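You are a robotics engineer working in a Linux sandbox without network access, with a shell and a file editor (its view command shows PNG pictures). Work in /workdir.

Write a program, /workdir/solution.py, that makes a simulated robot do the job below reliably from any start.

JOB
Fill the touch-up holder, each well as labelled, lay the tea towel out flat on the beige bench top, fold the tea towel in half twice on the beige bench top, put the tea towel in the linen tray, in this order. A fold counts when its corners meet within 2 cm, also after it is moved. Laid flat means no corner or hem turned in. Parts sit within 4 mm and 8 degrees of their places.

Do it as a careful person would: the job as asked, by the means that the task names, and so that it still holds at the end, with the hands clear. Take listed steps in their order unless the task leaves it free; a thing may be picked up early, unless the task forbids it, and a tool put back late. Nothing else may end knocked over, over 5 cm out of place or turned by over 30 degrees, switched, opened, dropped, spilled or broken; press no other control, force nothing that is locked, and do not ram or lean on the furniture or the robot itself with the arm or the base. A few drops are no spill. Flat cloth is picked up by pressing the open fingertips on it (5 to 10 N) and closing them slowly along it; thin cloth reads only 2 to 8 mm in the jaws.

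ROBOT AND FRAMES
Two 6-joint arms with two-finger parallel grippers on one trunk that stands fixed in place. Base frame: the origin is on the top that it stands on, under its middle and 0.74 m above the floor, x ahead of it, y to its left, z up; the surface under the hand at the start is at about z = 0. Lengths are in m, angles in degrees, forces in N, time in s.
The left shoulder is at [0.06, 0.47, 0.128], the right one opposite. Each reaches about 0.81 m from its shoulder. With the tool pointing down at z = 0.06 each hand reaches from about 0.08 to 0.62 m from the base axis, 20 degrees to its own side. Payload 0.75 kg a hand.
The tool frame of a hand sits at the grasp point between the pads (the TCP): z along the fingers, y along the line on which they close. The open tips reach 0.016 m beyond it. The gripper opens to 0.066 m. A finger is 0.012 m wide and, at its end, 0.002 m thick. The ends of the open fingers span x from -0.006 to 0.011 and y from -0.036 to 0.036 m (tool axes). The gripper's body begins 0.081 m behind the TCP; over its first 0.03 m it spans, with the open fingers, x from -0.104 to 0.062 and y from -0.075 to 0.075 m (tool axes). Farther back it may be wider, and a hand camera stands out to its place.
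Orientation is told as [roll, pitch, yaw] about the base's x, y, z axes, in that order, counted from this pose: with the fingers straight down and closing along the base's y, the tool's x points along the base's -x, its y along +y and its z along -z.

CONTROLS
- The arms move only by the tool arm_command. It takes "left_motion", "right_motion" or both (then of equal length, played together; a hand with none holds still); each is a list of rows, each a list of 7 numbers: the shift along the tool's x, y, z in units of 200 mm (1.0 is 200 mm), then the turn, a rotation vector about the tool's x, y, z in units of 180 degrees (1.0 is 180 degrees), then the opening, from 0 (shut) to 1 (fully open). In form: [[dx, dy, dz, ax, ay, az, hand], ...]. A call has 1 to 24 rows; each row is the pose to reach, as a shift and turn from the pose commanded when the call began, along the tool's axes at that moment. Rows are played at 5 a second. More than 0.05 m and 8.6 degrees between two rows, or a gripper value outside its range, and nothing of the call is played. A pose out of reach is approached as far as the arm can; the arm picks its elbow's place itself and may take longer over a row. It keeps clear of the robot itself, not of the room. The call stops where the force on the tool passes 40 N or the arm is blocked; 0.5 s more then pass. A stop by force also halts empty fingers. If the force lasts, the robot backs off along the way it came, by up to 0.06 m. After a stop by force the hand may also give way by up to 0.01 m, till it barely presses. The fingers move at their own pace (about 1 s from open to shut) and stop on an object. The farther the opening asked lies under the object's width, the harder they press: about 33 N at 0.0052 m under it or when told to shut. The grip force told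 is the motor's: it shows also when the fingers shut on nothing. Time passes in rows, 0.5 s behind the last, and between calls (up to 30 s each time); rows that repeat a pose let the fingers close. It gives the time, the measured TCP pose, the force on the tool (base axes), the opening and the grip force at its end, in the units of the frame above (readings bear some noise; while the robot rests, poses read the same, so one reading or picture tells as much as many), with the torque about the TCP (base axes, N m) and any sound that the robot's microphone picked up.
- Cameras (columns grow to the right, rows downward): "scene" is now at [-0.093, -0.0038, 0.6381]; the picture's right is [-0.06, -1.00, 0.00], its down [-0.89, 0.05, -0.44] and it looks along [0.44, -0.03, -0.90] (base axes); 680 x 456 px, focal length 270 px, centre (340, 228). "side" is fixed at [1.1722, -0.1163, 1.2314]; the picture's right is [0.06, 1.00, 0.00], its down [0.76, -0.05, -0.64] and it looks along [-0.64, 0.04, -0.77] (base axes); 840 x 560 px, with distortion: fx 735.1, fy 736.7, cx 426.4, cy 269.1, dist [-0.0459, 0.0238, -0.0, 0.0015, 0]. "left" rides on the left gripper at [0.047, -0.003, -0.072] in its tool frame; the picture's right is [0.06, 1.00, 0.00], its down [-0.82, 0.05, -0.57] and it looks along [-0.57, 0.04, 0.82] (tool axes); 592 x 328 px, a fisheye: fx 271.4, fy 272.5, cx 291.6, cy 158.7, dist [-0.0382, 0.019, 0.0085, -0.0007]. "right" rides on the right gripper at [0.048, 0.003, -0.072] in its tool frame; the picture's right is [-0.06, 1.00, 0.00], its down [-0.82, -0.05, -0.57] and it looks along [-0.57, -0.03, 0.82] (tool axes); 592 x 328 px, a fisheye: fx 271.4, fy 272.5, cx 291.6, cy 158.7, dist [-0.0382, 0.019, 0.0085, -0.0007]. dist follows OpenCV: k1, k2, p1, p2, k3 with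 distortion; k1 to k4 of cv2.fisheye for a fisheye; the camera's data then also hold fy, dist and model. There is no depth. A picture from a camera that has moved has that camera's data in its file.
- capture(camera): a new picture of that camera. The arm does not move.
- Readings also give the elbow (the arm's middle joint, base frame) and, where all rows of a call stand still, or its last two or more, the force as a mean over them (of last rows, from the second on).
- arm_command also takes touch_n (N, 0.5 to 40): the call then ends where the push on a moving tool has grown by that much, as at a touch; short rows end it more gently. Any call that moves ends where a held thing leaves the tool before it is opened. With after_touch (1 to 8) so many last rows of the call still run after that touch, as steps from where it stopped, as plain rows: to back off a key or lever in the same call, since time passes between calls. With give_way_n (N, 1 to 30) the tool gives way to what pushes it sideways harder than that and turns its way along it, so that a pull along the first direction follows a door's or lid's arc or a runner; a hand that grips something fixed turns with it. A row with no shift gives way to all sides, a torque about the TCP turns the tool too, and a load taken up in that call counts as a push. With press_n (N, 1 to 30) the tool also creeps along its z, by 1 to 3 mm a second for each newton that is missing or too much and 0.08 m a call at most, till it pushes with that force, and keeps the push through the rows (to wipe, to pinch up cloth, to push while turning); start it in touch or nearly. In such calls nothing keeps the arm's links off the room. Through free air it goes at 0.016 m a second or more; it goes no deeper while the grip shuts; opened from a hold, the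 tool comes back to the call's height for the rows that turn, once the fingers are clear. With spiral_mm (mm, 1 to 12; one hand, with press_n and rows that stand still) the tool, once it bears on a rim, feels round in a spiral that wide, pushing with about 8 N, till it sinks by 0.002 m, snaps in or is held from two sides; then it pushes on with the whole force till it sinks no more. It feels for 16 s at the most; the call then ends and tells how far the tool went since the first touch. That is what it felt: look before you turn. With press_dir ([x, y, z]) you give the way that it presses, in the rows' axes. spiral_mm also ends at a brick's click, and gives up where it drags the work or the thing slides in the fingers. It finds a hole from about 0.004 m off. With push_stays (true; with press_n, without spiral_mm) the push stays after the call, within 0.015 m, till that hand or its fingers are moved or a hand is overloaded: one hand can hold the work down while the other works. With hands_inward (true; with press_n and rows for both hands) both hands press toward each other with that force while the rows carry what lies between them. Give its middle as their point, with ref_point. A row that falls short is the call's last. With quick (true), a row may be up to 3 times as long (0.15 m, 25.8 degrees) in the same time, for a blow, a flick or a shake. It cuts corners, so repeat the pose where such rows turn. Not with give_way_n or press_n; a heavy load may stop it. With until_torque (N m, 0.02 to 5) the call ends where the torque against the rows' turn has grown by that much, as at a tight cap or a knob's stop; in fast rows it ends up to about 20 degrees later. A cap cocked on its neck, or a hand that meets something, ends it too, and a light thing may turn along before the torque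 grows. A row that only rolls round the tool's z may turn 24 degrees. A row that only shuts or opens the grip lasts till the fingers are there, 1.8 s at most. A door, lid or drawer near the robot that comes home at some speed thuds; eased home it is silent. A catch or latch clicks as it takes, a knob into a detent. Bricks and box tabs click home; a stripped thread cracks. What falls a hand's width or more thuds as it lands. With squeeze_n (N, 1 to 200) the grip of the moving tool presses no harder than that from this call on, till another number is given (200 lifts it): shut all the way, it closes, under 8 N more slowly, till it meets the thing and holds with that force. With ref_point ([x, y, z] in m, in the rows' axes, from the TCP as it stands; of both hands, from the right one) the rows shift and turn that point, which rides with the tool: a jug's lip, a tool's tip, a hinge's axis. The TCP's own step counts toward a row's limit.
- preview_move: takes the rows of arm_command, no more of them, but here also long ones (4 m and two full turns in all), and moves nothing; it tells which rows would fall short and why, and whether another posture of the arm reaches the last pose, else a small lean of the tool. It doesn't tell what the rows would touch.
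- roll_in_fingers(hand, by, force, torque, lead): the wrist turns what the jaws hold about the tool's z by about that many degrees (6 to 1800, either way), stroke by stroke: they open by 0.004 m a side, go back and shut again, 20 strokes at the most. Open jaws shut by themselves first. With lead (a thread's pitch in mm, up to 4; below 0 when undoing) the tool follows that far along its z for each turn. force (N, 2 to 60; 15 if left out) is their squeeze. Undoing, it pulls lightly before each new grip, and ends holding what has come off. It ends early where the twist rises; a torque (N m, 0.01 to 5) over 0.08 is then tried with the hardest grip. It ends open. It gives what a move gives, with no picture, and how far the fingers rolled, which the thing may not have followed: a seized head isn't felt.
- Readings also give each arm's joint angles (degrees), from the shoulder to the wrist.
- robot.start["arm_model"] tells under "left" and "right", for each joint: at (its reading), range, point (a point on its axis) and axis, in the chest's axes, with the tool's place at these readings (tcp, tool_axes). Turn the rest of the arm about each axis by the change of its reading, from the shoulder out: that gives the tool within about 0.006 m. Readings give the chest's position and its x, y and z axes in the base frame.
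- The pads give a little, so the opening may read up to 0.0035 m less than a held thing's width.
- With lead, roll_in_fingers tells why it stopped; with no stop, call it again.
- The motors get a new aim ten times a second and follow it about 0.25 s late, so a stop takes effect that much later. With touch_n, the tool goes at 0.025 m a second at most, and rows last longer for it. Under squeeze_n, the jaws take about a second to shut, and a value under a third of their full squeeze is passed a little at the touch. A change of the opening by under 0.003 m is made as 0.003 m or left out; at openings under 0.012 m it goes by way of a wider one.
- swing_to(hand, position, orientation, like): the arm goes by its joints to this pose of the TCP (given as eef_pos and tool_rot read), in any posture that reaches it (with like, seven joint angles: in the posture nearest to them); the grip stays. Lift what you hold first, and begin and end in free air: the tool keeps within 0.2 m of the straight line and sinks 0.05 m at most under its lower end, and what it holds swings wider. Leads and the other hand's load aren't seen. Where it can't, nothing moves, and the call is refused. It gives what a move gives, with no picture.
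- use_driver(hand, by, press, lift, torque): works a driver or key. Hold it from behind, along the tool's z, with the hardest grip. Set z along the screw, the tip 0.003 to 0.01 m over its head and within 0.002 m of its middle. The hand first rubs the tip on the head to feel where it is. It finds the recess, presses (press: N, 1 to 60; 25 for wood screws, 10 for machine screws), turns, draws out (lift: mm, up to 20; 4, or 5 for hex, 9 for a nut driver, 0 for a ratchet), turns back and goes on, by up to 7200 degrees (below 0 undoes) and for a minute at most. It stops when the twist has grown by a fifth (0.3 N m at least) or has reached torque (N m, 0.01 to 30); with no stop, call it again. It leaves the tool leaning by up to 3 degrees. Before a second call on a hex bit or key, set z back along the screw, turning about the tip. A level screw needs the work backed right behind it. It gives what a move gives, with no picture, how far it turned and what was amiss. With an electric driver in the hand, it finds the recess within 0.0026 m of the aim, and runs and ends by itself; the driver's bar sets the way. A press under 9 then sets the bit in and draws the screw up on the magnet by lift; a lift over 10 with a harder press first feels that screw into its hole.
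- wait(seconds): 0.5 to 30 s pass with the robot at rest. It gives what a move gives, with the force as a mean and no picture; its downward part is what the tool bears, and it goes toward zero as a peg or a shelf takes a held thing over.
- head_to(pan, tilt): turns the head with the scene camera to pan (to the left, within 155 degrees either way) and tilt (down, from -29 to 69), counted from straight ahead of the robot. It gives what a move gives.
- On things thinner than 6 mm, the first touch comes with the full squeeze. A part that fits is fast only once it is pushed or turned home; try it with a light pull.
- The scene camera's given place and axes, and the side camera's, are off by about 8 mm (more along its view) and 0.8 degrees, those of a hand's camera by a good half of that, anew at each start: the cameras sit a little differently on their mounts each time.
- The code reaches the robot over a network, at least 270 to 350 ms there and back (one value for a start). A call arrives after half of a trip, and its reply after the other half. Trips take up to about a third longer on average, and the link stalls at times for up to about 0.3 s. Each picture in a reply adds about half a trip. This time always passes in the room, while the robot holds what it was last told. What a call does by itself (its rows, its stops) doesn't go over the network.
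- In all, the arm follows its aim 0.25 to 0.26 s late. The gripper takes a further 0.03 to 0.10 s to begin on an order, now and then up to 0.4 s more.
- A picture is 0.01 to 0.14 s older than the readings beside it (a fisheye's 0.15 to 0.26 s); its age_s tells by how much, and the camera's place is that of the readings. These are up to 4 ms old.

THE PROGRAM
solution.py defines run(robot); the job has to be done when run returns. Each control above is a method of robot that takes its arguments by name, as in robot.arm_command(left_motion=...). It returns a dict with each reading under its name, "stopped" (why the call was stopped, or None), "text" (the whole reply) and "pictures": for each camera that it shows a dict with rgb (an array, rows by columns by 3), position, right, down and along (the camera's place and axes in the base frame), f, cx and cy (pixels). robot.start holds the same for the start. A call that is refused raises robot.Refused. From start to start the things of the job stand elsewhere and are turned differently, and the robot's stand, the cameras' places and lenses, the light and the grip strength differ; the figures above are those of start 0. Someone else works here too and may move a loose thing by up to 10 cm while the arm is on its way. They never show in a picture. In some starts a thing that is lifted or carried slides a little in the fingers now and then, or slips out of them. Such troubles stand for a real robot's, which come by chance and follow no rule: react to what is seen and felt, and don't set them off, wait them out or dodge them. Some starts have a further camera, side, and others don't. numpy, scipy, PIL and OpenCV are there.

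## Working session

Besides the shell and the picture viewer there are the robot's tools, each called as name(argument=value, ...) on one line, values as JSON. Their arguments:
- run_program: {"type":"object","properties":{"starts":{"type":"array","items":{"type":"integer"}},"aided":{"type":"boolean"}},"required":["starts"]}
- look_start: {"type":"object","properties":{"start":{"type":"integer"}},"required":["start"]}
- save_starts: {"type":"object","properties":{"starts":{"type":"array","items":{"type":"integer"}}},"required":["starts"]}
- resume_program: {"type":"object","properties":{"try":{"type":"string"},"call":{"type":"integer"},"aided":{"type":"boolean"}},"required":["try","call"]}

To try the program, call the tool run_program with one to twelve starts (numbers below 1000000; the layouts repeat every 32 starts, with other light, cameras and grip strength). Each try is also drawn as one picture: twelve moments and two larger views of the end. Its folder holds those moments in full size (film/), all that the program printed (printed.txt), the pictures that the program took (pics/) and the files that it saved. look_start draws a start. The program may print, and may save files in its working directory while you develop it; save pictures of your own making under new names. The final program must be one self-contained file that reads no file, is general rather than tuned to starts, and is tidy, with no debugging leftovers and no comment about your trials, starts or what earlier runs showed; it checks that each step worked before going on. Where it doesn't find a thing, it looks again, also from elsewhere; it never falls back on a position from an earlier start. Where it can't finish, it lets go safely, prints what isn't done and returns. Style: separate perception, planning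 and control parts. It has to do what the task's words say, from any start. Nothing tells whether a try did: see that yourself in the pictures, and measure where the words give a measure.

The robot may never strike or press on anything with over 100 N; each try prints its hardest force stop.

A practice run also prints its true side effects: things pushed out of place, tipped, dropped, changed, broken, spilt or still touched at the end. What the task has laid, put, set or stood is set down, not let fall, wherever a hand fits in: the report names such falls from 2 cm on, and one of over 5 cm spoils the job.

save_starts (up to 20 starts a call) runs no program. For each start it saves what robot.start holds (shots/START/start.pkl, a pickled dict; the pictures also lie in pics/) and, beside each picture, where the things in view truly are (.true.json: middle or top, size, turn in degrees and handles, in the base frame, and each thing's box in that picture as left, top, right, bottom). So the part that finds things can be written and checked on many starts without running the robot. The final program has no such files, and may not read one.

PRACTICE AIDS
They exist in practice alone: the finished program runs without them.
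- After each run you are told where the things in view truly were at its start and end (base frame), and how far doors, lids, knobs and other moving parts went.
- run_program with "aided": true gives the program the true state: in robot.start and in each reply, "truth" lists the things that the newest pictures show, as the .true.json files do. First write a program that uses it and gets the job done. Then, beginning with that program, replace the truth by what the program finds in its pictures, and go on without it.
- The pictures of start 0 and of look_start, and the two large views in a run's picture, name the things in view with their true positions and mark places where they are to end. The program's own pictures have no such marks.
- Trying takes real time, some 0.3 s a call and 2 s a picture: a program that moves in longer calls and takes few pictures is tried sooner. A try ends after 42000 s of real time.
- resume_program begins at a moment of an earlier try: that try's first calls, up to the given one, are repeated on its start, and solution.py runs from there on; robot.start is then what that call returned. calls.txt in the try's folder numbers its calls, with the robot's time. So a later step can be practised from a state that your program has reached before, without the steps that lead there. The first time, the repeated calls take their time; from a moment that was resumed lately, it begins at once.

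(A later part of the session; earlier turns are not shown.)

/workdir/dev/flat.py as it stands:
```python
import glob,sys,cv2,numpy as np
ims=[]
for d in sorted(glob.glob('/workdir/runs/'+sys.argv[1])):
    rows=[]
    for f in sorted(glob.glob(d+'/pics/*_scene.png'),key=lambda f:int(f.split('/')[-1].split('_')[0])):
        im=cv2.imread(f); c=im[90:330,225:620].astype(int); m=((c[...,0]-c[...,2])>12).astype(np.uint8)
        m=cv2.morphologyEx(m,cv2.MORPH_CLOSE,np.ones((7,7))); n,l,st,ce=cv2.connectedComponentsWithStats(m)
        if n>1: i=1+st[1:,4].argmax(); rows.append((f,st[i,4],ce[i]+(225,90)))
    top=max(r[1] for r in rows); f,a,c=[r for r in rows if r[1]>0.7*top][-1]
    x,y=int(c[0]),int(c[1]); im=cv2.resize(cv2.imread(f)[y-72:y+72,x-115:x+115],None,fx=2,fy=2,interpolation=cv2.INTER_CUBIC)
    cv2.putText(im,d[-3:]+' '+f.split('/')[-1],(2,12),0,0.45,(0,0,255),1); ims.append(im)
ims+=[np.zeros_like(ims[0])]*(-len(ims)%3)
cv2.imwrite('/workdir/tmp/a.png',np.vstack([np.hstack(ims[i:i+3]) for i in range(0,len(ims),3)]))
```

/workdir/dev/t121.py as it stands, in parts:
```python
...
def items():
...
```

run_program(starts=[124,125,126,127,128,129,130,131,132,133,134,135])

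```text
start 124: the program ran to its end; ended at 3348 s after 1717 calls; force stops 0; side effects: none; picture: runs/109_start124/film.png
truly, at the start (base frame, m): cleaner bottle middle [0.208, 0.417, 0.053], turned 142.0 degrees; swab tube middle [0.379, 0.403, 0.043], turned 121.0 degrees; cavity paint pot middle [0.253, 0.129, 0.03], turned -174.0 degrees; primer pot middle [0.28, 0.219, 0.03], turned 154.0 degrees; thinner bottle middle [0.038, 0.202, 0.04], turned -46.0 degrees; polish jar middle [0.174, 0.19, 0.028], turned -169.0 degrees; grease pot middle [0.159, 0.35, 0.028], turned 173.0 degrees; brush tube middle [0.128, 0.304, 0.043], turned 41.0 degrees; sanding paste pot middle [0.105, -0.013, 0.028], turned 137.0 degrees; tea towel middle [0.375, -0.023, 0.021], its own corners [[0.368, -0.064, 0.001], [0.282, -0.117, 0.011], [0.382, 0.035, 0.001], [0.49, -0.058, 0.005]], 25% lying open; beige bench top top [0.21, -0.07, 0.0], turned 90.0 degrees; tray top [0.36, -0.465, 0.004], turned 90.0 degrees; touch-up holder middle [0.425, 0.27, 0.016], turned 90.0 degrees
truly, at the end (base frame, m): cleaner bottle middle [0.36, 0.209, 0.059], turned 112.0 degrees; swab tube middle [0.359, 0.269, 0.049], turned 100.0 degrees; cavity paint pot middle [0.359, 0.329, 0.036], turned -158.0 degrees; primer pot middle [0.419, 0.21, 0.036], turned 167.0 degrees; thinner bottle middle [0.419, 0.269, 0.046], turned -1.0 degrees; polish jar middle [0.419, 0.331, 0.034], turned -122.0 degrees; grease pot middle [0.481, 0.211, 0.034], turned -168.0 degrees; brush tube middle [0.482, 0.27, 0.049], turned 82.0 degrees; sanding paste pot middle [0.48, 0.33, 0.034], turned 173.0 degrees; tea towel middle [0.357, -0.459, 0.008], its own corners [[0.456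, -0.386, 0.014], [0.462, -0.392, 0.006], [0.459, -0.39, 0.006], [0.454, -0.389, 0.005]], 26% lying open; beige bench top top [0.21, -0.07, 0.0], turned 90.0 degrees; tray top [0.36, -0.465, 0.004], turned 90.0 degrees; linen tray middle [0.36, -0.465, 0.015], turned 90.0 degrees; touch-up holder middle [0.425, 0.27, 0.016], turned 90.0 degrees; steel parts dish middle [0.07, 0.76, 0.191], turned 90.0 degrees
Opening the towel up.
Laying the towel out by its far hem.
Taking the towel anew, as the towel slipped out of one hand.
Opening the towel up.
Laying the towel out by its far hem.
Laying the towel out by its near hem.
Laying the towel out by its far hem.
The towel lies flat; folding it.
The first fold is even; folding again.
The layers do not lie on each other: the piece measures 0.224 by 0.157 m.
Opening the towel up.
Laying the towel out by its far hem.
Laying the towel out by its near hem.
The towel lies flat; folding it.
The first fold is even; folding again.
The layers do not lie on each other: the piece measures 0.225 by 0.154 m.
Opening the towel up.
Laying the towel out by its far hem.
Laying the towel out by its near hem.
The towel lies flat; folding it.
The first fold is even; folding again.
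Taking the towel anew, as the fold's line was not pinched evenly and through all layers.
The first fold is even; folding again.
Taking the towel anew, as the fold's line was not pinched evenly and through all layers.
The first fold is even; folding again.
Taking the towel anew, as the fold's line was not pinched evenly and through all layers.
Opening the towel up.
Laying the towel out by its far hem.
Laying the towel out by its near hem.
Laying the towel out by its far hem.
The towel lies flat; folding it.
The first fold is even; folding again.
The second fold is even; taking the towel to the tray.
Done: the holder is filled, and the towel lies folded twice in the tray.

start 125: the program ran to its end; ended at 1154 s after 615 calls; force stops 0; side effects: none; picture: runs/109_start125/film.png
truly, at the start (base frame, m): cleaner bottle middle [0.007, 0.23, 0.053], turned -32.0 degrees; swab tube middle [0.295, 0.169, 0.043], turned -34.0 degrees; cavity paint pot middle [0.071, 0.063, 0.03], turned 39.0 degrees; primer pot middle [0.18, 0.156, 0.03], turned -62.0 degrees; thinner bottle middle [0.338, 0.274, 0.04], turned -129.0 degrees; polish jar middle [0.296, 0.049, 0.028], turned 155.0 degrees; grease pot middle [-0.005, 0.314, 0.028], turned 146.0 degrees; brush tube middle [0.392, 0.102, 0.043], turned 12.0 degrees; sanding paste pot middle [0.088, 0.29, 0.028], turned 35.0 degrees; tea towel middle [0.379, -0.087, 0.025], its own corners [[0.38, -0.131, 0.005], [0.275, -0.16, 0.021], [0.404, -0.039, 0.001], [0.503, -0.124, 0.002]], 21% lying open; beige bench top top [0.26, -0.07, 0.0], turned 90.0 degrees; tray top [0.41, -0.465, 0.004], turned 90.0 degrees; touch-up holder middle [0.475, 0.27, 0.016], turned 90.0 degrees; linen tray middle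 [0.41, -0.465, 0.015], turned 90.0 degrees
truly, at the end (base frame, m): cleaner bottle middle [0.409, 0.211, 0.059], turned 25.0 degrees; swab tube middle [0.41, 0.27, 0.049], turned -11.0 degrees; cavity paint pot middle [0.411, 0.33, 0.036], turned -4.0 degrees; primer pot middle [0.473, 0.209, 0.036], turned -25.0 degrees; thinner bottle middle [0.473, 0.268, 0.046], turned -150.0 degrees; polish jar middle [0.473, 0.329, 0.034], turned -163.0 degrees; grease pot middle [0.533, 0.209, 0.034], turned -130.0 degrees; brush tube middle [0.534, 0.269, 0.049], turned 34.0 degrees; sanding paste pot middle [0.534, 0.328, 0.034], turned 100.0 degrees; tea towel middle [0.4, -0.464, 0.007], its own corners [[0.501, -0.393, 0.015], [0.505, -0.392, 0.008], [0.5, -0.398, 0.007], [0.496, -0.393, 0.007]], 27% lying open; beige bench top top [0.26, -0.07, 0.0], turned 90.0 degrees; tray top [0.41, -0.465, 0.004], turned 90.0 degrees; linen tray middle [0.41, -0.465, 0.015], turned 90.0 degrees; steel parts dish middle [0.12, 0.76, 0.191], turned 90.0 degrees; touch-up holder middle [0.477, 0.269, 0.016], turned 89.0 degrees
Opening the towel up.
Laying the towel out by its far hem.
Laying the towel out by its near hem.
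Laying the towel out by its far hem.
The towel lies flat; folding it.
The first fold is even; folding again.
The second fold is even; taking the towel to the tray.
Done: the holder is filled, and the towel lies folded twice in the tray.

start 126: the program ran to its end; ended at 1319 s after 712 calls; force stops 0; side effects: none; picture: runs/109_start126/film.png
truly, at the start (base frame, m): cleaner bottle middle [0.256, 0.454, 0.053], turned -71.0 degrees; swab tube middle [0.173, 0.164, 0.043], turned -42.0 degrees; cavity paint pot middle [0.222, 0.258, 0.03], turned -113.0 degrees; primer pot middle [0.255, 0.317, 0.03], turned -101.0 degrees; thinner bottle middle [0.126, 0.341, 0.04], turned 171.0 degrees; polish jar middle [0.314, 0.055, 0.028], turned -69.0 degrees; grease pot middle [0.109, 0.264, 0.028], turned -31.0 degrees; brush tube middle [0.226, 0.032, 0.043], turned 173.0 degrees; sanding paste pot middle [0.21, 0.097, 0.028], turned -26.0 degrees; tea towel middle [0.44, -0.073, 0.023], its own corners [[0.45, -0.103, 0.001], [0.369, -0.189, 0.012], [0.459, 0.017, 0.009], [0.555, -0.062, 0.001]], 22% lying open; beige bench top top [0.26, -0.07, 0.0], turned 90.0 degrees; tray top [0.41, -0.465, 0.004], turned 90.0 degrees; linen tray middle [0.41, -0.465, 0.015], turned 90.0 degrees; touch-up holder middle [0.475, 0.27, 0.016], turned 90.0 degrees
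truly, at the end (base frame, m): cleaner bottle middle [0.408, 0.211, 0.059], turned -112.0 degrees; swab tube middle [0.41, 0.269, 0.049], turned -1.0 degrees; cavity paint pot middle [0.408, 0.331, 0.036], turned -72.0 degrees; primer pot middle [0.469, 0.211, 0.036], turned -93.0 degrees; thinner bottle middle [0.469, 0.269, 0.046], turned -170.0 degrees; polish jar middle [0.47, 0.33, 0.034], turned -30.0 degrees; grease pot middle [0.532, 0.21, 0.034], turned 19.0 degrees; brush tube middle [0.53, 0.27, 0.049], turned -140.0 degrees; sanding paste pot middle [0.53, 0.33, 0.034], turned 26.0 degrees; tea towel middle [0.4, -0.467, 0.007], its own corners [[0.503, -0.396, 0.011], [0.506, -0.398, 0.009], [0.499, -0.401, 0.007], [0.498, -0.398, 0.005]], 26% lying open; beige bench top top [0.26, -0.07, 0.0], turned 90.0 degrees; tray top [0.41, -0.465, 0.004], turned 90.0 degrees; linen tray middle [0.41, -0.465, 0.015], turned 90.0 degrees; steel parts dish middle [0.12, 0.76, 0.191], turned 90.0 degrees; touch-up holder middle [0.475, 0.27, 0.016], turned 90.0 degrees
Opening the towel up.
Laying the towel out by its far hem.
Laying the towel out by its near hem.
Laying the towel out by its far hem.
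The towel lies flat; folding it.
Taking the towel anew, as the fold's line was not pinched evenly and through all layers.
Laying the towel out by its near hem.
The towel lies flat; folding it.
The first fold is even; folding again.
The second fold is even; taking the towel to the tray.
Done: the holder is filled, and the towel lies folded twice in the tray.

start 127: the program ran to its end; ended at 3019 s after 1543 calls; force stops 0; side effects: none; picture: runs/109_start127/film.png
truly, at the start (base frame, m): cleaner bottle middle [0.31, 0.466, 0.053], turned 151.0 degrees; swab tube middle [0.438, 0.113, 0.043], turned 74.0 degrees; cavity paint pot middle [0.209, 0.278, 0.03], turned 30.0 degrees; primer pot middle [0.216, 0.346, 0.03], turned -14.0 degrees; thinner bottle middle [0.252, 0.19, 0.04], turned 124.0 degrees; polish jar middle [0.203, 0.055, 0.028], turned 97.0 degrees; grease pot middle [0.061, 0.097, 0.028], turned -3.0 degrees; brush tube middle [0.305, 0.161, 0.043], turned -55.0 degrees; sanding paste pot middle [0.291, 0.251, 0.028], turned 26.0 degrees; tea towel middle [0.405, -0.064, 0.023], its own corners [[0.376, -0.088, 0.001], [0.318, -0.17, 0.013], [0.414, 0.009, 0.001], [0.475, -0.085, 0.014]], 22% lying open; beige bench top top [0.26, -0.07, 0.0], turned 90.0 degrees; tray top [0.41, -0.465, 0.004], turned 90.0 degrees; touch-up holder middle [0.475, 0.27, 0.016], turned 90.0 degrees
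truly, at the end (base frame, m): cleaner bottle middle [0.41, 0.209, 0.059], turned 103.0 degrees; swab tube middle [0.408, 0.27, 0.049], turned 87.0 degrees; cavity paint pot middle [0.407, 0.329, 0.036], turned 41.0 degrees; primer pot middle [0.47, 0.211, 0.036], turned -8.0 degrees; thinner bottle middle [0.469, 0.269, 0.046], turned 135.0 degrees; polish jar middle [0.468, 0.331, 0.034], turned 149.0 degrees; grease pot middle [0.53, 0.211, 0.034], turned 49.0 degrees; brush tube middle [0.531, 0.27, 0.049], turned -26.0 degrees; sanding paste pot middle [0.532, 0.331, 0.034], turned 85.0 degrees; tea towel middle [0.399, -0.467, 0.008], its own corners [[0.504, -0.396, 0.007], [0.496, -0.399, 0.01], [0.499, -0.401, 0.006], [0.501, -0.404, 0.007]], 26% lying open; beige bench top top [0.26, -0.07, 0.0], turned 90.0 degrees; tray top [0.41, -0.465, 0.004], turned 90.0 degrees; linen tray middle [0.41, -0.465, 0.015], turned 90.0 degrees; touch-up holder middle [0.475, 0.27, 0.016], turned 90.0 degrees; steel parts dish middle [0.12, 0.76, 0.191], turned 90.0 degrees
Looking again, as the container slipped out.
Opening the towel up.
Laying the towel out by its far hem.
Laying the towel out by its near hem.
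The towel lies flat; folding it.
Taking the towel anew, as the fold's line was not pinched evenly and through all layers.
Laying the towel out by its far hem.
Laying the towel out by its near hem.
The towel lies flat; folding it.
Taking the towel anew, as the fold's line was not pinched evenly and through all layers.
Laying the towel out by its far hem.
The towel lies flat; folding it.
Taking the towel anew, as the fold's line was not pinched evenly and through all layers.
Laying the towel out by its near hem.
The towel lies flat; folding it.
The layers do not lie on each other: the piece measures 0.447 by 0.144 m.
Opening the towel up.
Laying the towel out by its far hem.
Laying the towel out by its near hem.
The towel lies flat; folding it.
The first fold is even; folding again.
The layers do not lie on each other: the piece measures 0.225 by 0.164 m.
Opening the towel up.
Taking the towel anew, as no two opposite corners of the towel were found.
Opening the towel up.
Laying the towel out by its far hem.
Laying the towel out by its near hem.
The towel lies flat; folding it.
The first fold is even; folding again.
The second fold is even; taking the towel to the tray.
Done: the holder is filled, and the towel lies folded twice in the tray.

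start 128: the program ran to its end; ended at 1125 s after 597 calls; force stops 0; side effects: none; picture: runs/109_start128/film.png
truly, at the start (base frame, m): cleaner bottle middle [0.035, 0.133, 0.053], turned -175.0 degrees; swab tube middle [0.122, 0.154, 0.043], turned -133.0 degrees; cavity paint pot middle [0.221, 0.215, 0.03], turned 92.0 degrees; primer pot middle [0.304, 0.379, 0.03], turned -76.0 degrees; thinner bottle middle [0.389, 0.181, 0.04], turned 47.0 degrees; polish jar middle [0.181, 0.385, 0.028], turned 116.0 degrees; grease pot middle [0.268, 0.461, 0.028], turned -78.0 degrees; brush tube middle [0.024, 0.278, 0.043], turned 170.0 degrees; sanding paste pot middle [0.326, 0.313, 0.028], turned -26.0 degrees; tea towel middle [0.434, -0.061, 0.021], its own corners [[0.446, -0.108, 0.002], [0.314, -0.132, 0.01], [0.495, 0.01, 0.03], [0.559, -0.116, 0.001]], 22% lying open; beige bench top top [0.26, -0.02, 0.0], turned 90.0 degrees; tray top [0.41, -0.415, 0.004], turned 90.0 degrees; touch-up holder middle [0.475, 0.32, 0.016], turned 90.0 degrees
truly, at the end (base frame, m): cleaner bottle middle [0.409, 0.26, 0.059], turned -161.0 degrees; swab tube middle [0.409, 0.32, 0.049], turned -77.0 degrees; cavity paint pot middle [0.41, 0.38, 0.036], turned 136.0 degrees; primer pot middle [0.47, 0.259, 0.036], turned -81.0 degrees; thinner bottle middle [0.47, 0.32, 0.046], turned 38.0 degrees; polish jar middle [0.471, 0.379, 0.034], turned 139.0 degrees; grease pot middle [0.532, 0.259, 0.034], turned -99.0 degrees; brush tube middle [0.531, 0.32, 0.049], turned -106.0 degrees; sanding paste pot middle [0.532, 0.38, 0.034], turned -5.0 degrees; tea towel middle [0.401, -0.419, 0.007], its own corners [[0.501, -0.346, 0.009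], [0.506, -0.35, 0.008], [0.503, -0.356, 0.007], [0.502, -0.356, 0.005]], 27% lying open; beige bench top top [0.26, -0.02, 0.0], turned 90.0 degrees; tray top [0.41, -0.415, 0.004], turned 90.0 degrees; linen tray middle [0.41, -0.415, 0.015], turned 90.0 degrees; touch-up holder middle [0.477, 0.32, 0.016], turned 90.0 degrees
Opening the towel up.
Laying the towel out by its far hem.
Laying the towel out by its far hem.
Laying the towel out by its near hem.
The towel lies flat; folding it.
The first fold is even; folding again.
The second fold is even; taking the towel to the tray.
Done: the holder is filled, and the towel lies folded twice in the tray.

start 129: the program ran to its end; ended at 2106 s after 1088 calls; force stops 0; side effects: none; picture: runs/109_start129/film.png
truly, at the start (base frame, m): cleaner bottle middle [0.158, 0.025, 0.053], turned -20.0 degrees; swab tube middle [0.302, 0.436, 0.043], turned -116.0 degrees; cavity paint pot middle [0.189, 0.243, 0.03], turned -140.0 degrees; primer pot middle [0.376, 0.397, 0.03], turned -157.0 degrees; thinner bottle middle [0.1, 0.2, 0.04], turned -73.0 degrees; polish jar middle [0.222, 0.158, 0.028], turned 37.0 degrees; grease pot middle [0.351, 0.324, 0.028], turned 8.0 degrees; brush tube middle [0.161, 0.152, 0.043], turned -79.0 degrees; sanding paste pot middle [0.178, 0.322, 0.028], turned -154.0 degrees; tea towel middle [0.381, -0.07, 0.023], its own corners [[0.383, -0.117, 0.001], [0.267, -0.142, 0.011], [0.434, -0.037, 0.022], [0.501, -0.119, 0.001]], 22% lying open; beige bench top top [0.26, -0.07, 0.0], turned 90.0 degrees; tray top [0.41, -0.465, 0.004], turned 90.0 degrees; touch-up holder middle [0.475, 0.27, 0.016], turned 90.0 degrees
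truly, at the end (base frame, m): cleaner bottle middle [0.41, 0.211, 0.059], turned 11.0 degrees; swab tube middle [0.408, 0.27, 0.049], turned -137.0 degrees; cavity paint pot middle [0.409, 0.329, 0.036], turned -105.0 degrees; primer pot middle [0.471, 0.21, 0.036], turned -176.0 degrees; thinner bottle middle [0.47, 0.27, 0.046], turned -37.0 degrees; polish jar middle [0.469, 0.33, 0.034], turned 53.0 degrees; grease pot middle [0.531, 0.211, 0.034], turned 5.0 degrees; brush tube middle [0.532, 0.27, 0.049], turned -34.0 degrees; sanding paste pot middle [0.531, 0.33, 0.034], turned -119.0 degrees; tea towel middle [0.4, -0.462, 0.008], its own corners [[0.501, -0.392, 0.014], [0.504, -0.393, 0.008], [0.499, -0.394, 0.007], [0.497, -0.395, 0.005]], 28% lying open; beige bench top top [0.26, -0.07, 0.0], turned 90.0 degrees; tray top [0.41, -0.465, 0.004], turned 90.0 degrees; linen tray middle [0.41, -0.465, 0.015], turned 90.0 degrees; steel parts dish middle [0.12, 0.76, 0.191], turned 90.0 degrees; touch-up holder middle [0.475, 0.27, 0.016], turned 90.0 degrees
Looking again, as the cavity paint pot is not where it was.
Opening the towel up.
Laying the towel out by its far hem.
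Laying the towel out by its near hem.
The towel lies flat; folding it.
The first fold is even; folding again.
The layers do not lie on each other: the piece measures 0.223 by 0.162 m.
Opening the towel up.
Laying the towel out by its far hem.
Laying the towel out by its near hem.
Laying the towel out by its far hem.
Laying the towel out by its near hem.
Laying the towel out by its far hem.
Laying the towel out by its near hem.
Laying the towel out by its far hem.
The towel lies flat; folding it.
The first fold is even; folding again.
The second fold is even; taking the towel to the tray.
Done: the holder is filled, and the towel lies folded twice in the tray.

start 130: the program ran to its end; ended at 6036 s after 2982 calls; force stops 0; side effects: none; picture: runs/109_start130/film.png
truly, at the start (base frame, m): cleaner bottle middle [0.193, 0.06, 0.053], turned -90.0 degrees; swab tube middle [0.182, 0.135, 0.043], turned -122.0 degrees; cavity paint pot middle [0.179, 0.342, 0.03], turned 178.0 degrees; primer pot middle [0.212, 0.27, 0.03], turned -30.0 degrees; thinner bottle middle [0.328, 0.12, 0.04], turned 62.0 degrees; polish jar middle [0.098, 0.262, 0.028], turned -127.0 degrees; grease pot middle [0.365, 0.402, 0.028], turned -123.0 degrees; brush tube middle [0.093, 0.329, 0.043], turned 162.0 degrees; sanding paste pot middle [0.027, 0.192, 0.028], turned 155.0 degrees; tea towel middle [0.38, -0.105, 0.023], its own corners [[0.368, -0.131, 0.001], [0.259, -0.165, 0.023], [0.376, -0.051, 0.001], [0.447, -0.143, 0.018]], 22% lying open; beige bench top top [0.26, -0.07, 0.0], turned 90.0 degrees; tray top [0.41, -0.465, 0.004], turned 90.0 degrees; touch-up holder middle [0.475, 0.27, 0.016], turned 90.0 degrees
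truly, at the end (base frame, m): cleaner bottle middle [0.408, 0.21, 0.059], turned -63.0 degrees; swab tube middle [0.408, 0.269, 0.049], turned -81.0 degrees; cavity paint pot middle [0.409, 0.33, 0.036], turned -155.0 degrees; primer pot middle [0.471, 0.21, 0.036], turned -10.0 degrees; thinner bottle middle [0.469, 0.269, 0.046], turned 70.0 degrees; polish jar middle [0.472, 0.329, 0.034], turned -64.0 degrees; grease pot middle [0.531, 0.21, 0.034], turned -140.0 degrees; brush tube middle [0.533, 0.27, 0.049], turned -142.0 degrees; sanding paste pot middle [0.53, 0.33, 0.034], turned -122.0 degrees; tea towel middle [0.398, -0.46, 0.008], its own corners [[0.503, -0.392, 0.009], [0.497, -0.392, 0.011], [0.494, -0.391, 0.005], [0.499, -0.395, 0.005]], 26% lying open; beige bench top top [0.26, -0.07, 0.0], turned 90.0 degrees; tray top [0.41, -0.465, 0.004], turned 90.0 degrees; linen tray middle [0.41, -0.465, 0.015], turned 90.0 degrees; touch-up holder middle [0.475, 0.27, 0.016], turned 90.0 degrees
Opening the towel up.
Laying the towel out by its far hem.
Laying the towel out by its near hem.
The towel lies flat; folding it.
The first fold is even; folding again.
The layers do not lie on each other: the piece measures 0.226 by 0.150 m.
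Opening the towel up.
Laying the towel out by its far hem.
The towel lies flat; folding it.
The first fold is even; folding again.
Taking the towel anew, as the fold's line was not pinched evenly and through all layers.
The first fold is even; folding again.
Opening the towel up.
Laying the towel out by its near hem.
Laying the towel out by its far hem.
Laying the towel out by its near hem.
Laying the towel out by its far hem.
Laying the towel out by its near hem.
Laying the towel out by its far hem.
Opening the towel up.
Opening the towel up.
Opening the towel up.
Laying the towel out by its far hem.
Laying the towel out by its near hem.
Laying the towel out by its far hem.
Laying the towel out by its near hem.
Laying the towel out by its far hem.
Laying the towel out by its near hem.
Laying the towel out by its far hem.
Laying the towel out by its near hem.
Laying the towel out by its far hem.
Opening the towel up.
Opening the towel up.
Laying the towel out by its far hem.
Laying the towel out by its near hem.
Laying the towel out by its far hem.
Laying the towel out by its near hem.
Laying the towel out by its far hem.
The towel lies flat; folding it.
Taking the towel anew, as the fold's line was not pinched evenly and through all layers.
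Laying the towel out by its near hem.
The towel lies flat; folding it.
The layers do not lie on each other: the piece measures 0.447 by 0.148 m.
Opening the towel up.
Laying the towel out by its far hem.
Laying the towel out by its near hem.
The towel lies flat; folding it.
The first fold is even; folding again.
The layers do not lie on each other: the piece measures 0.227 by 0.160 m.
Opening the towel up.
Laying the towel out by its far hem.
Laying the towel out by its near hem.
The towel lies flat; folding it.
The first fold is even; folding again.
The second fold is even; taking the towel to the tray.
Done: the holder is filled, and the towel lies folded twice in the tray.

start 131: the program ran to its end; ended at 1032 s after 552 calls; force stops 0; side effects: none; picture: runs/109_start131/film.png
truly, at the start (base frame, m): cleaner bottle middle [0.02, 0.119, 0.053], turned 103.0 degrees; swab tube middle [0.246, 0.178, 0.043], turned -152.0 degrees; cavity paint pot middle [0.138, 0.194, 0.03], turned 89.0 degrees; primer pot middle [0.128, 0.012, 0.03], turned 33.0 degrees; thinner bottle middle [0.15, 0.367, 0.04], turned -27.0 degrees; polish jar middle [0.267, 0.046, 0.028], turned 110.0 degrees; grease pot middle [0.061, 0.225, 0.028], turned 131.0 degrees; brush tube middle [0.097, 0.32, 0.043], turned -17.0 degrees; sanding paste pot middle [0.368, 0.142, 0.028], turned -160.0 degrees; tea towel middle [0.422, -0.061, 0.026], its own corners [[0.414, -0.081, 0.001], [0.311, -0.14, 0.027], [0.391, 0.006, 0.001], [0.54, -0.034, 0.001]], 20% lying open; beige bench top top [0.21, -0.07, 0.0], turned 90.0 degrees; tray top [0.36, -0.465, 0.004], turned 90.0 degrees; touch-up holder middle [0.425, 0.27, 0.016], turned 90.0 degrees
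truly, at the end (base frame, m): cleaner bottle middle [0.359, 0.21, 0.059], turned 119.0 degrees; swab tube middle [0.358, 0.271, 0.049], turned -130.0 degrees; cavity paint pot middle [0.359, 0.33, 0.036], turned 138.0 degrees; primer pot middle [0.419, 0.211, 0.036], turned 78.0 degrees; thinner bottle middle [0.42, 0.269, 0.046], turned -108.0 degrees; polish jar middle [0.421, 0.33, 0.034], turned 148.0 degrees; grease pot middle [0.48, 0.211, 0.034], turned -175.0 degrees; brush tube middle [0.482, 0.27, 0.049], turned 32.0 degrees; sanding paste pot middle [0.48, 0.33, 0.034], turned -133.0 degrees; tea towel middle [0.354, -0.462, 0.008], its own corners [[0.459, -0.388, 0.011], [0.454, -0.392, 0.013], [0.45, -0.391, 0.005], [0.453, -0.392, 0.008]], 26% lying open; beige bench top top [0.21, -0.07, 0.0], turned 90.0 degrees; tray top [0.36, -0.465, 0.004], turned 90.0 degrees; linen tray middle [0.36, -0.465, 0.015], turned 90.0 degrees; touch-up holder middle [0.425, 0.27, 0.016], turned 90.0 degrees; steel parts dish middle [0.07, 0.76, 0.191], turned 90.0 degrees
Opening the towel up.
Laying the towel out by its far hem.
Laying the towel out by its far hem.
The towel lies flat; folding it.
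The first fold is even; folding again.
The second fold is even; taking the towel to the tray.
Done: the holder is filled, and the towel lies folded twice in the tray.

start 132: the program ran to its end; ended at 2296 s after 1167 calls; force stops 0; side effects: none; picture: runs/109_start132/film.png
truly, at the start (base frame, m): cleaner bottle middle [0.008, 0.17, 0.053], turned 158.0 degrees; swab tube middle [0.282, 0.316, 0.043], turned -105.0 degrees; cavity paint pot middle [0.232, 0.186, 0.03], turned 63.0 degrees; primer pot middle [0.127, 0.177, 0.03], turned 26.0 degrees; thinner bottle middle [0.001, 0.243, 0.04], turned -125.0 degrees; polish jar middle [0.157, 0.246, 0.028], turned -24.0 degrees; grease pot middle [0.183, 0.332, 0.028], turned 124.0 degrees; brush tube middle [0.287, 0.401, 0.043], turned -156.0 degrees; sanding paste pot middle [0.252, 0.121, 0.028], turned 142.0 degrees; tea towel middle [0.357, -0.031, 0.021], its own corners [[0.348, -0.075, 0.001], [0.274, -0.137, 0.011], [0.374, 0.03, 0.001], [0.479, -0.057, 0.004]], 25% lying open; beige bench top top [0.21, -0.02, 0.0], turned 90.0 degrees; tray top [0.36, -0.415, 0.004], turned 90.0 degrees; touch-up holder middle [0.425, 0.32, 0.016], turned 90.0 degrees
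truly, at the end (base frame, m): cleaner bottle middle [0.36, 0.26, 0.059], turned -147.0 degrees; swab tube middle [0.359, 0.319, 0.049], turned -97.0 degrees; cavity paint pot middle [0.358, 0.381, 0.036], turned 106.0 degrees; primer pot middle [0.419, 0.259, 0.036], turned 73.0 degrees; thinner bottle middle [0.419, 0.321, 0.046], turned -72.0 degrees; polish jar middle [0.422, 0.379, 0.034], turned 29.0 degrees; grease pot middle [0.48, 0.26, 0.034], turned 147.0 degrees; brush tube middle [0.481, 0.321, 0.049], turned -159.0 degrees; sanding paste pot middle [0.483, 0.379, 0.034], turned -168.0 degrees; tea towel middle [0.358, -0.411, 0.008], its own corners [[0.457, -0.344, 0.005], [0.46, -0.346, 0.006], [0.461, -0.338, 0.007], [0.457, -0.343, 0.02]], 27% lying open; beige bench top top [0.21, -0.02, 0.0], turned 90.0 degrees; tray top [0.36, -0.415, 0.004], turned 90.0 degrees; linen tray middle [0.36, -0.415, 0.015], turned 90.0 degrees; touch-up holder middle [0.425, 0.32, 0.016], turned 90.0 degrees; steel parts dish middle [0.07, 0.81, 0.191], turned 90.0 degrees
Opening the towel up.
Laying the towel out by its far hem.
Laying the towel out by its near hem.
Laying the towel out by its far hem.
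Laying the towel out by its near hem.
Laying the towel out by its far hem.
Laying the towel out by its near hem.
Opening the towel up.
Laying the towel out by its far hem.
Laying the towel out by its near hem.
The towel lies flat; folding it.
The layers do not lie on each other: the piece measures 0.448 by 0.145 m.
Opening the towel up.
Laying the towel out by its far hem.
Laying the towel out by its near hem.
The towel lies flat; folding it.
The first fold is even; folding again.
The second fold is even; taking the towel to the tray.
Done: the holder is filled, and the towel lies folded twice in the tray.

start 133: the program ran to its end; ended at 2286 s after 1128 calls; force stops 0; side effects: none; picture: runs/109_start133/film.png
truly, at the start (base frame, m): cleaner bottle middle [0.265, 0.239, 0.053], turned -168.0 degrees; swab tube middle [0.37, 0.133, 0.043], turned -118.0 degrees; cavity paint pot middle [0.185, 0.39, 0.03], turned -130.0 degrees; primer pot middle [0.161, 0.203, 0.03], turned 80.0 degrees; thinner bottle middle [0.29, 0.44, 0.04], turned 102.0 degrees; polish jar middle [0.396, 0.464, 0.028], turned 33.0 degrees; grease pot middle [0.107, 0.23, 0.028], turned 76.0 degrees; brush tube middle [0.179, -0.008, 0.043], turned 44.0 degrees; sanding paste pot middle [0.322, 0.331, 0.028], turned -79.0 degrees; tea towel middle [0.433, -0.066, 0.023], its own corners [[0.423, -0.116, 0.001], [0.322, -0.143, 0.014], [0.436, -0.033, 0.001], [0.556, -0.102, 0.005]], 24% lying open; beige bench top top [0.26, -0.07, 0.0], turned 90.0 degrees; tray top [0.41, -0.465, 0.004], turned 90.0 degrees; touch-up holder middle [0.475, 0.27, 0.016], turned 90.0 degrees
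truly, at the end (base frame, m): cleaner bottle middle [0.407, 0.21, 0.059], turned -169.0 degrees; swab tube middle [0.408, 0.269, 0.049], turned -101.0 degrees; cavity paint pot middle [0.408, 0.329, 0.036], turned -122.0 degrees; primer pot middle [0.47, 0.211, 0.036], turned 115.0 degrees; thinner bottle middle [0.471, 0.269, 0.046], turned 62.0 degrees; polish jar middle [0.47, 0.329, 0.034], turned 15.0 degrees; grease pot middle [0.531, 0.21, 0.034], turned 116.0 degrees; brush tube middle [0.532, 0.27, 0.049], turned 98.0 degrees; sanding paste pot middle [0.531, 0.329, 0.034], turned -53.0 degrees; tea towel middle [0.4, -0.465, 0.008], its own corners [[0.497, -0.394, 0.006], [0.499, -0.395, 0.005], [0.498, -0.389, 0.014], [0.504, -0.393, 0.007]], 27% lying open; beige bench top top [0.26, -0.07, 0.0], turned 90.0 degrees; tray top [0.41, -0.465, 0.004], turned 90.0 degrees; linen tray middle [0.41, -0.465, 0.015], turned 90.0 degrees; steel parts dish middle [0.12, 0.76, 0.191], turned 90.0 degrees; touch-up holder middle [0.475, 0.27, 0.016], turned 90.0 degrees
Looking again, as the sanding paste pot is not where it was.
Opening the towel up.
Laying the towel out by its far hem.
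Laying the towel out by its near hem.
Opening the towel up.
Opening the towel up.
Laying the towel out by its far hem.
Laying the towel out by its near hem.
Laying the towel out by its far hem.
Laying the towel out by its near hem.
Laying the towel out by its far hem.
The towel lies flat; folding it.
The layers do not lie on each other: the piece measures 0.447 by 0.147 m.
Opening the towel up.
Laying the towel out by its far hem.
Laying the towel out by its near hem.
The towel lies flat; folding it.
The first fold is even; folding again.
The second fold is even; taking the towel to the tray.
Done: the holder is filled, and the towel lies folded twice in the tray.

start 134: the program ran to its end; ended at 1170 s after 606 calls; force stops 0; side effects: none; picture: runs/109_start134/film.png
truly, at the start (base frame, m): cleaner bottle middle [0.166, 0.2, 0.053], turned 84.0 degrees; swab tube middle [0.026, 0.322, 0.043], turned -158.0 degrees; cavity paint pot middle [0.213, 0.382, 0.03], turned 27.0 degrees; primer pot middle [0.274, 0.161, 0.03], turned 171.0 degrees; thinner bottle middle [0.231, 0.074, 0.04], turned -110.0 degrees; polish jar middle [0.317, 0.379, 0.028], turned 93.0 degrees; grease pot middle [0.115, 0.053, 0.028], turned 139.0 degrees; brush tube middle [0.086, 0.175, 0.043], turned 164.0 degrees; sanding paste pot middle [0.102, -0.012, 0.028], turned -157.0 degrees; tea towel middle [0.348, -0.09, 0.021], its own corners [[0.335, -0.162, 0.001], [0.218, -0.16, 0.018], [0.372, -0.019, 0.001], [0.457, -0.139, 0.005]], 25% lying open; beige bench top top [0.21, -0.12, 0.0], turned 90.0 degrees; tray top [0.36, -0.515, 0.004], turned 90.0 degrees; touch-up holder middle [0.425, 0.22, 0.016], turned 90.0 degrees; linen tray middle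 [0.36, -0.515, 0.015], turned 90.0 degrees
truly, at the end (base frame, m): cleaner bottle middle [0.358, 0.161, 0.059], turned 107.0 degrees; swab tube middle [0.358, 0.22, 0.049], turned -96.0 degrees; cavity paint pot middle [0.36, 0.279, 0.036], turned 24.0 degrees; primer pot middle [0.419, 0.161, 0.036], turned 174.0 degrees; thinner bottle middle [0.419, 0.22, 0.046], turned -88.0 degrees; polish jar middle [0.419, 0.28, 0.034], turned 85.0 degrees; grease pot middle [0.48, 0.16, 0.034], turned -175.0 degrees; brush tube middle [0.481, 0.221, 0.049], turned -153.0 degrees; sanding paste pot middle [0.481, 0.279, 0.034], turned -126.0 degrees; tea towel middle [0.356, -0.51, 0.007], its own corners [[0.457, -0.44, 0.014], [0.461, -0.439, 0.011], [0.455, -0.442, 0.007], [0.454, -0.443, 0.005]], 26% lying open; beige bench top top [0.21, -0.12, 0.0], turned 90.0 degrees; tray top [0.36, -0.515, 0.004], turned 90.0 degrees; linen tray middle [0.36, -0.515, 0.015], turned 90.0 degrees; steel parts dish middle [0.07, 0.71, 0.191], turned 90.0 degrees; touch-up holder middle [0.425, 0.22, 0.016], turned 90.0 degrees
Looking again, as the primer pot is not where it was.
Opening the towel up.
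Laying the towel out by its far hem.
Laying the towel out by its near hem.
Laying the towel out by its far hem.
The towel lies flat; folding it.
The first fold is even; folding again.
The second fold is even; taking the towel to the tray.
Done: the holder is filled, and the towel lies folded twice in the tray.

start 135: the program ran to its end; ended at 1198 s after 619 calls; force stops 0; side effects: none; picture: runs/109_start135/film.png
truly, at the start (base frame, m): cleaner bottle middle [0.293, 0.388, 0.053], turned -68.0 degrees; swab tube middle [0.101, 0.235, 0.043], turned 93.0 degrees; cavity paint pot middle [0.083, 0.155, 0.03], turned -70.0 degrees; primer pot middle [0.203, 0.013, 0.03], turned -70.0 degrees; thinner bottle middle [0.215, 0.396, 0.04], turned -59.0 degrees; polish jar middle [0.25, 0.205, 0.028], turned 74.0 degrees; grease pot middle [0.235, 0.129, 0.028], turned 59.0 degrees; brush tube middle [0.244, 0.271, 0.043], turned 21.0 degrees; sanding paste pot middle [0.325, 0.039, 0.028], turned -9.0 degrees; tea towel middle [0.472, -0.05, 0.021], its own corners [[0.459, -0.111, 0.001], [0.347, -0.127, 0.012], [0.517, 0.038, 0.001], [0.585, -0.092, 0.008]], 26% lying open; beige bench top top [0.26, -0.07, 0.0], turned 90.0 degrees; tray top [0.41, -0.465, 0.004], turned 90.0 degrees; touch-up holder middle [0.475, 0.27, 0.016], turned 90.0 degrees
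truly, at the end (base frame, m): cleaner bottle middle [0.408, 0.21, 0.059], turned -95.0 degrees; swab tube middle [0.408, 0.27, 0.049], turned 143.0 degrees; cavity paint pot middle [0.41, 0.331, 0.036], turned -6.0 degrees; primer pot middle [0.47, 0.211, 0.036], turned -30.0 degrees; thinner bottle middle [0.469, 0.27, 0.046], turned -89.0 degrees; polish jar middle [0.469, 0.33, 0.034], turned 109.0 degrees; grease pot middle [0.531, 0.21, 0.034], turned 93.0 degrees; brush tube middle [0.529, 0.27, 0.049], turned 46.0 degrees; sanding paste pot middle [0.531, 0.329, 0.034], turned 33.0 degrees; tea towel middle [0.402, -0.465, 0.007], its own corners [[0.502, -0.386, 0.012], [0.506, -0.389, 0.005], [0.501, -0.398, 0.007], [0.501, -0.397, 0.005]], 27% lying open; beige bench top top [0.26, -0.07, 0.0], turned 90.0 degrees; tray top [0.41, -0.465, 0.004], turned 90.0 degrees; linen tray middle [0.41, -0.465, 0.015], turned 90.0 degrees; steel parts dish middle [0.12, 0.76, 0.191], turned 90.0 degrees; touch-up holder middle [0.475, 0.27, 0.016], turned 90.0 degrees
Opening the towel up.
Laying the towel out by its near hem.
Laying the towel out by its far hem.
Laying the towel out by its near hem.
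The towel lies flat; folding it.
The first fold is even; folding again.
The second fold is even; taking the towel to the tray.
Done: the holder is filled, and the towel lies folded twice in the tray.
```

```bash
cd /workdir && cmp solution.py tmp/release_c.py && cmp solution.py runs/109_start124/solution.py && echo "solution.py is the tested file" && cat > dev/judge109.py <<'EOF'
import numpy as np, itertools
C={124:[[0.456, -0.386, 0.014], [0.462, -0.392, 0.006], [0.459, -0.39, 0.006], [0.454, -0.389, 0.005]],
125:[[0.501, -0.393, 0.015], [0.505, -0.392, 0.008], [0.5, -0.398, 0.007], [0.496, -0.393, 0.007]],
126:[[0.503, -0.396, 0.011], [0.506, -0.398, 0.009], [0.499, -0.401, 0.007], [0.498, -0.398, 0.005]],
127:[[0.504, -0.396, 0.007], [0.496, -0.399, 0.01], [0.499, -0.401, 0.006], [0.501, -0.404, 0.007]],
128:[[0.501, -0.346, 0.009], [0.506, -0.35, 0.008], [0.503, -0.356, 0.007], [0.502, -0.356, 0.005]],
129:[[0.501, -0.392, 0.014], [0.504, -0.393, 0.008], [0.499, -0.394, 0.007], [0.497, -0.395, 0.005]],
130:[[0.503, -0.392, 0.009], [0.497, -0.392, 0.011], [0.494, -0.391, 0.005], [0.499, -0.395, 0.005]],
131:[[0.459, -0.388, 0.011], [0.454, -0.392, 0.013], [0.45, -0.391, 0.005], [0.453, -0.392, 0.008]],
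132:[[0.457, -0.344, 0.005], [0.46, -0.346, 0.006], [0.461, -0.338, 0.007], [0.457, -0.343, 0.02]],
133:[[0.497, -0.394, 0.006], [0.499, -0.395, 0.005], [0.498, -0.389, 0.014], [0.504, -0.393, 0.007]],
134:[[0.457, -0.44, 0.014], [0.461, -0.439, 0.011], [0.455, -0.442, 0.007], [0.454, -0.443, 0.005]],
135:[[0.502, -0.386, 0.012], [0.506, -0.389, 0.005], [0.501, -0.398, 0.007], [0.501, -0.397, 0.005]]}
# holder at start, holder at end (x, y, turn), container x y in mm
W={124:((425,270),(425,270,0),'360 209 359 269 359 329 419 210 419 269 419 331 481 211 482 270 480 330'),
125:((475,270),(477,269,-1),'409 211 410 270 411 330 473 209 473 268 473 329 533 209 534 269 534 328'),
126:((475,270),(475,270,0),'408 211 410 269 408 331 469 211 469 269 470 330 532 210 530 270 530 330'),
127:((475,270),(475,270,0),'410 209 408 270 407 329 470 211 469 269 468 331 530 211 531 270 532 331'),
128:((475,320),(477,320,0),'409 260 409 320 410 380 470 259 470 320 471 379 532 259 531 320 532 380'),
129:((475,270),(475,270,0),'410 211 408 270 409 329 471 210 470 270 469 330 531 211 532 270 531 330'),
130:((475,270),(475,270,0),'408 210 408 269 409 330 471 210 469 269 472 329 531 210 533 270 530 330'),
131:((425,270),(425,270,0),'359 210 358 271 359 330 419 211 420 269 421 330 480 211 482 270 480 330'),
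132:((425,320),(425,320,0),'360 260 359 319 358 381 419 259 419 321 422 379 480 260 481 321 483 379'),
133:((475,270),(475,270,0),'407 210 408 269 408 329 470 211 471 269 470 329 531 210 532 270 531 329'),
134:((425,220),(425,220,0),'358 161 358 220 360 279 419 161 419 220 419 280 480 160 481 221 481 279'),
135:((475,270),(475,270,0),'408 210 408 270 410 331 470 211 469 270 469 330 531 210 529 270 531 329')}
wells=np.array([[-5+61*(i//3-1),60*(i%3-1)] for i in range(9)],float)
for s,c in C.items():
    c=np.array(c); h0,h,p=W[s]; p=np.array(p.split(),float).reshape(9,2); a=np.radians(h[2]); R=np.array([[np.cos(a),-np.sin(a)],[np.sin(a),np.cos(a)]])
    print(s,'corners',round(1000*max(np.linalg.norm(a-b) for a,b in itertools.combinations(c,2)),1),' off well',np.linalg.norm(p-h[:2]-wells@R.T,axis=1).max().round(1),' off well at start',np.linalg.norm(p-h0-wells,axis=1).max().round(1))
EOF
python3 dev/judge109.py; python3 dev/flat.py '109_*'
```

```text
solution.py is the tested file
124 corners 11.7  off well 1.4  off well at start 1.4
125 corners 9.5  off well 2.0  off well at start 3.6
126 corners 8.9  off well 1.4  off well at start 1.4
127 corners 9.1  off well 2.2  off well at start 2.2
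128 corners 10.8  off well 2.2  off well at start 1.4
129 corners 10.3  off well 1.4  off well at start 1.4
130 corners 9.9  off well 2.2  off well at start 2.2
131 corners 11.2  off well 1.4  off well at start 1.4
132 corners 15.0  off well 2.2  off well at start 2.2
133 corners 10.9  off well 2.0  off well at start 2.0
134 corners 10.0  off well 1.4  off well at start 1.4
135 corners 13.1  off well 2.0  off well at start 2.0
```

View /workdir/tmp/a.png

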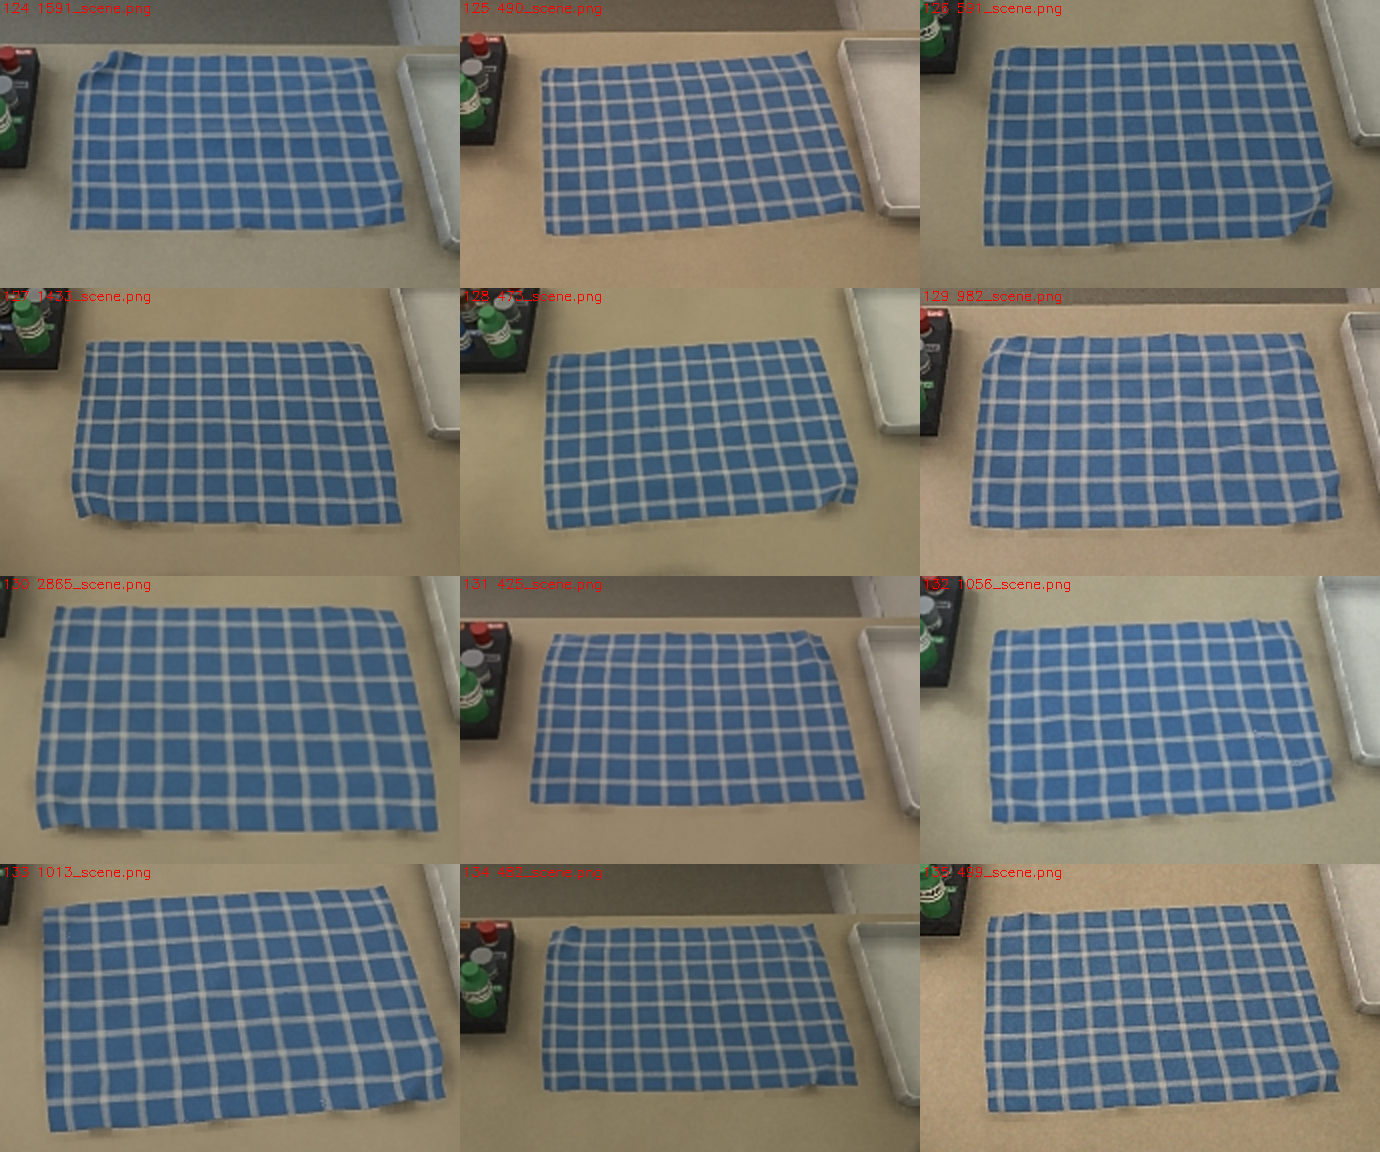

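```bash
cd /workdir && cmp solution.py tmp/release_c.py && echo same && wc -l solution.py && ls runs/109_start126/pics | grep png | awk -F_ '$1>=570 && $1<=615' | tr '\n' ' ' && echo && cat dev/mont4.py | head -40 && echo ---- && cat runs/109_start126/printed.txt | tail -60
```

```text
same
3236 solution.py
591_scene.png 593_left.png 595_right.png 598_left.png 599_right.png 600_left.png 606_left.png 607_right.png 615_right.png 
import sys, cv2, numpy as np, glob
ims=[]
for a in sys.argv[2:]:
    s,n=a.split(':')
    im=cv2.imread(glob.glob(f'runs/{sys.argv[1]}_start{s}/pics/{n}_*.png')[0])
    im=cv2.resize(im,(480,266))
    cv2.putText(im,a,(8,22),cv2.FONT_HERSHEY_SIMPLEX,0.7,(0,0,255),2)
    ims.append(im)
while len(ims)%4: ims.append(np.zeros_like(ims[0]))
cv2.imwrite('tmp/a.png',np.vstack([np.hstack(ims[i:i+4]) for i in range(0,len(ims),4)]))
----
Opening the towel up.
Laying the towel out by its far hem.
Laying the towel out by its near hem.
Laying the towel out by its far hem.
The towel lies flat; folding it.
Taking the towel anew, as the fold's line was not pinched evenly and through all layers.
Laying the towel out by its near hem.
The towel lies flat; folding it.
The first fold is even; folding again.
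The second fold is even; taking the towel to the tray.
Done: the holder is filled, and the towel lies folded twice in the tray.
```

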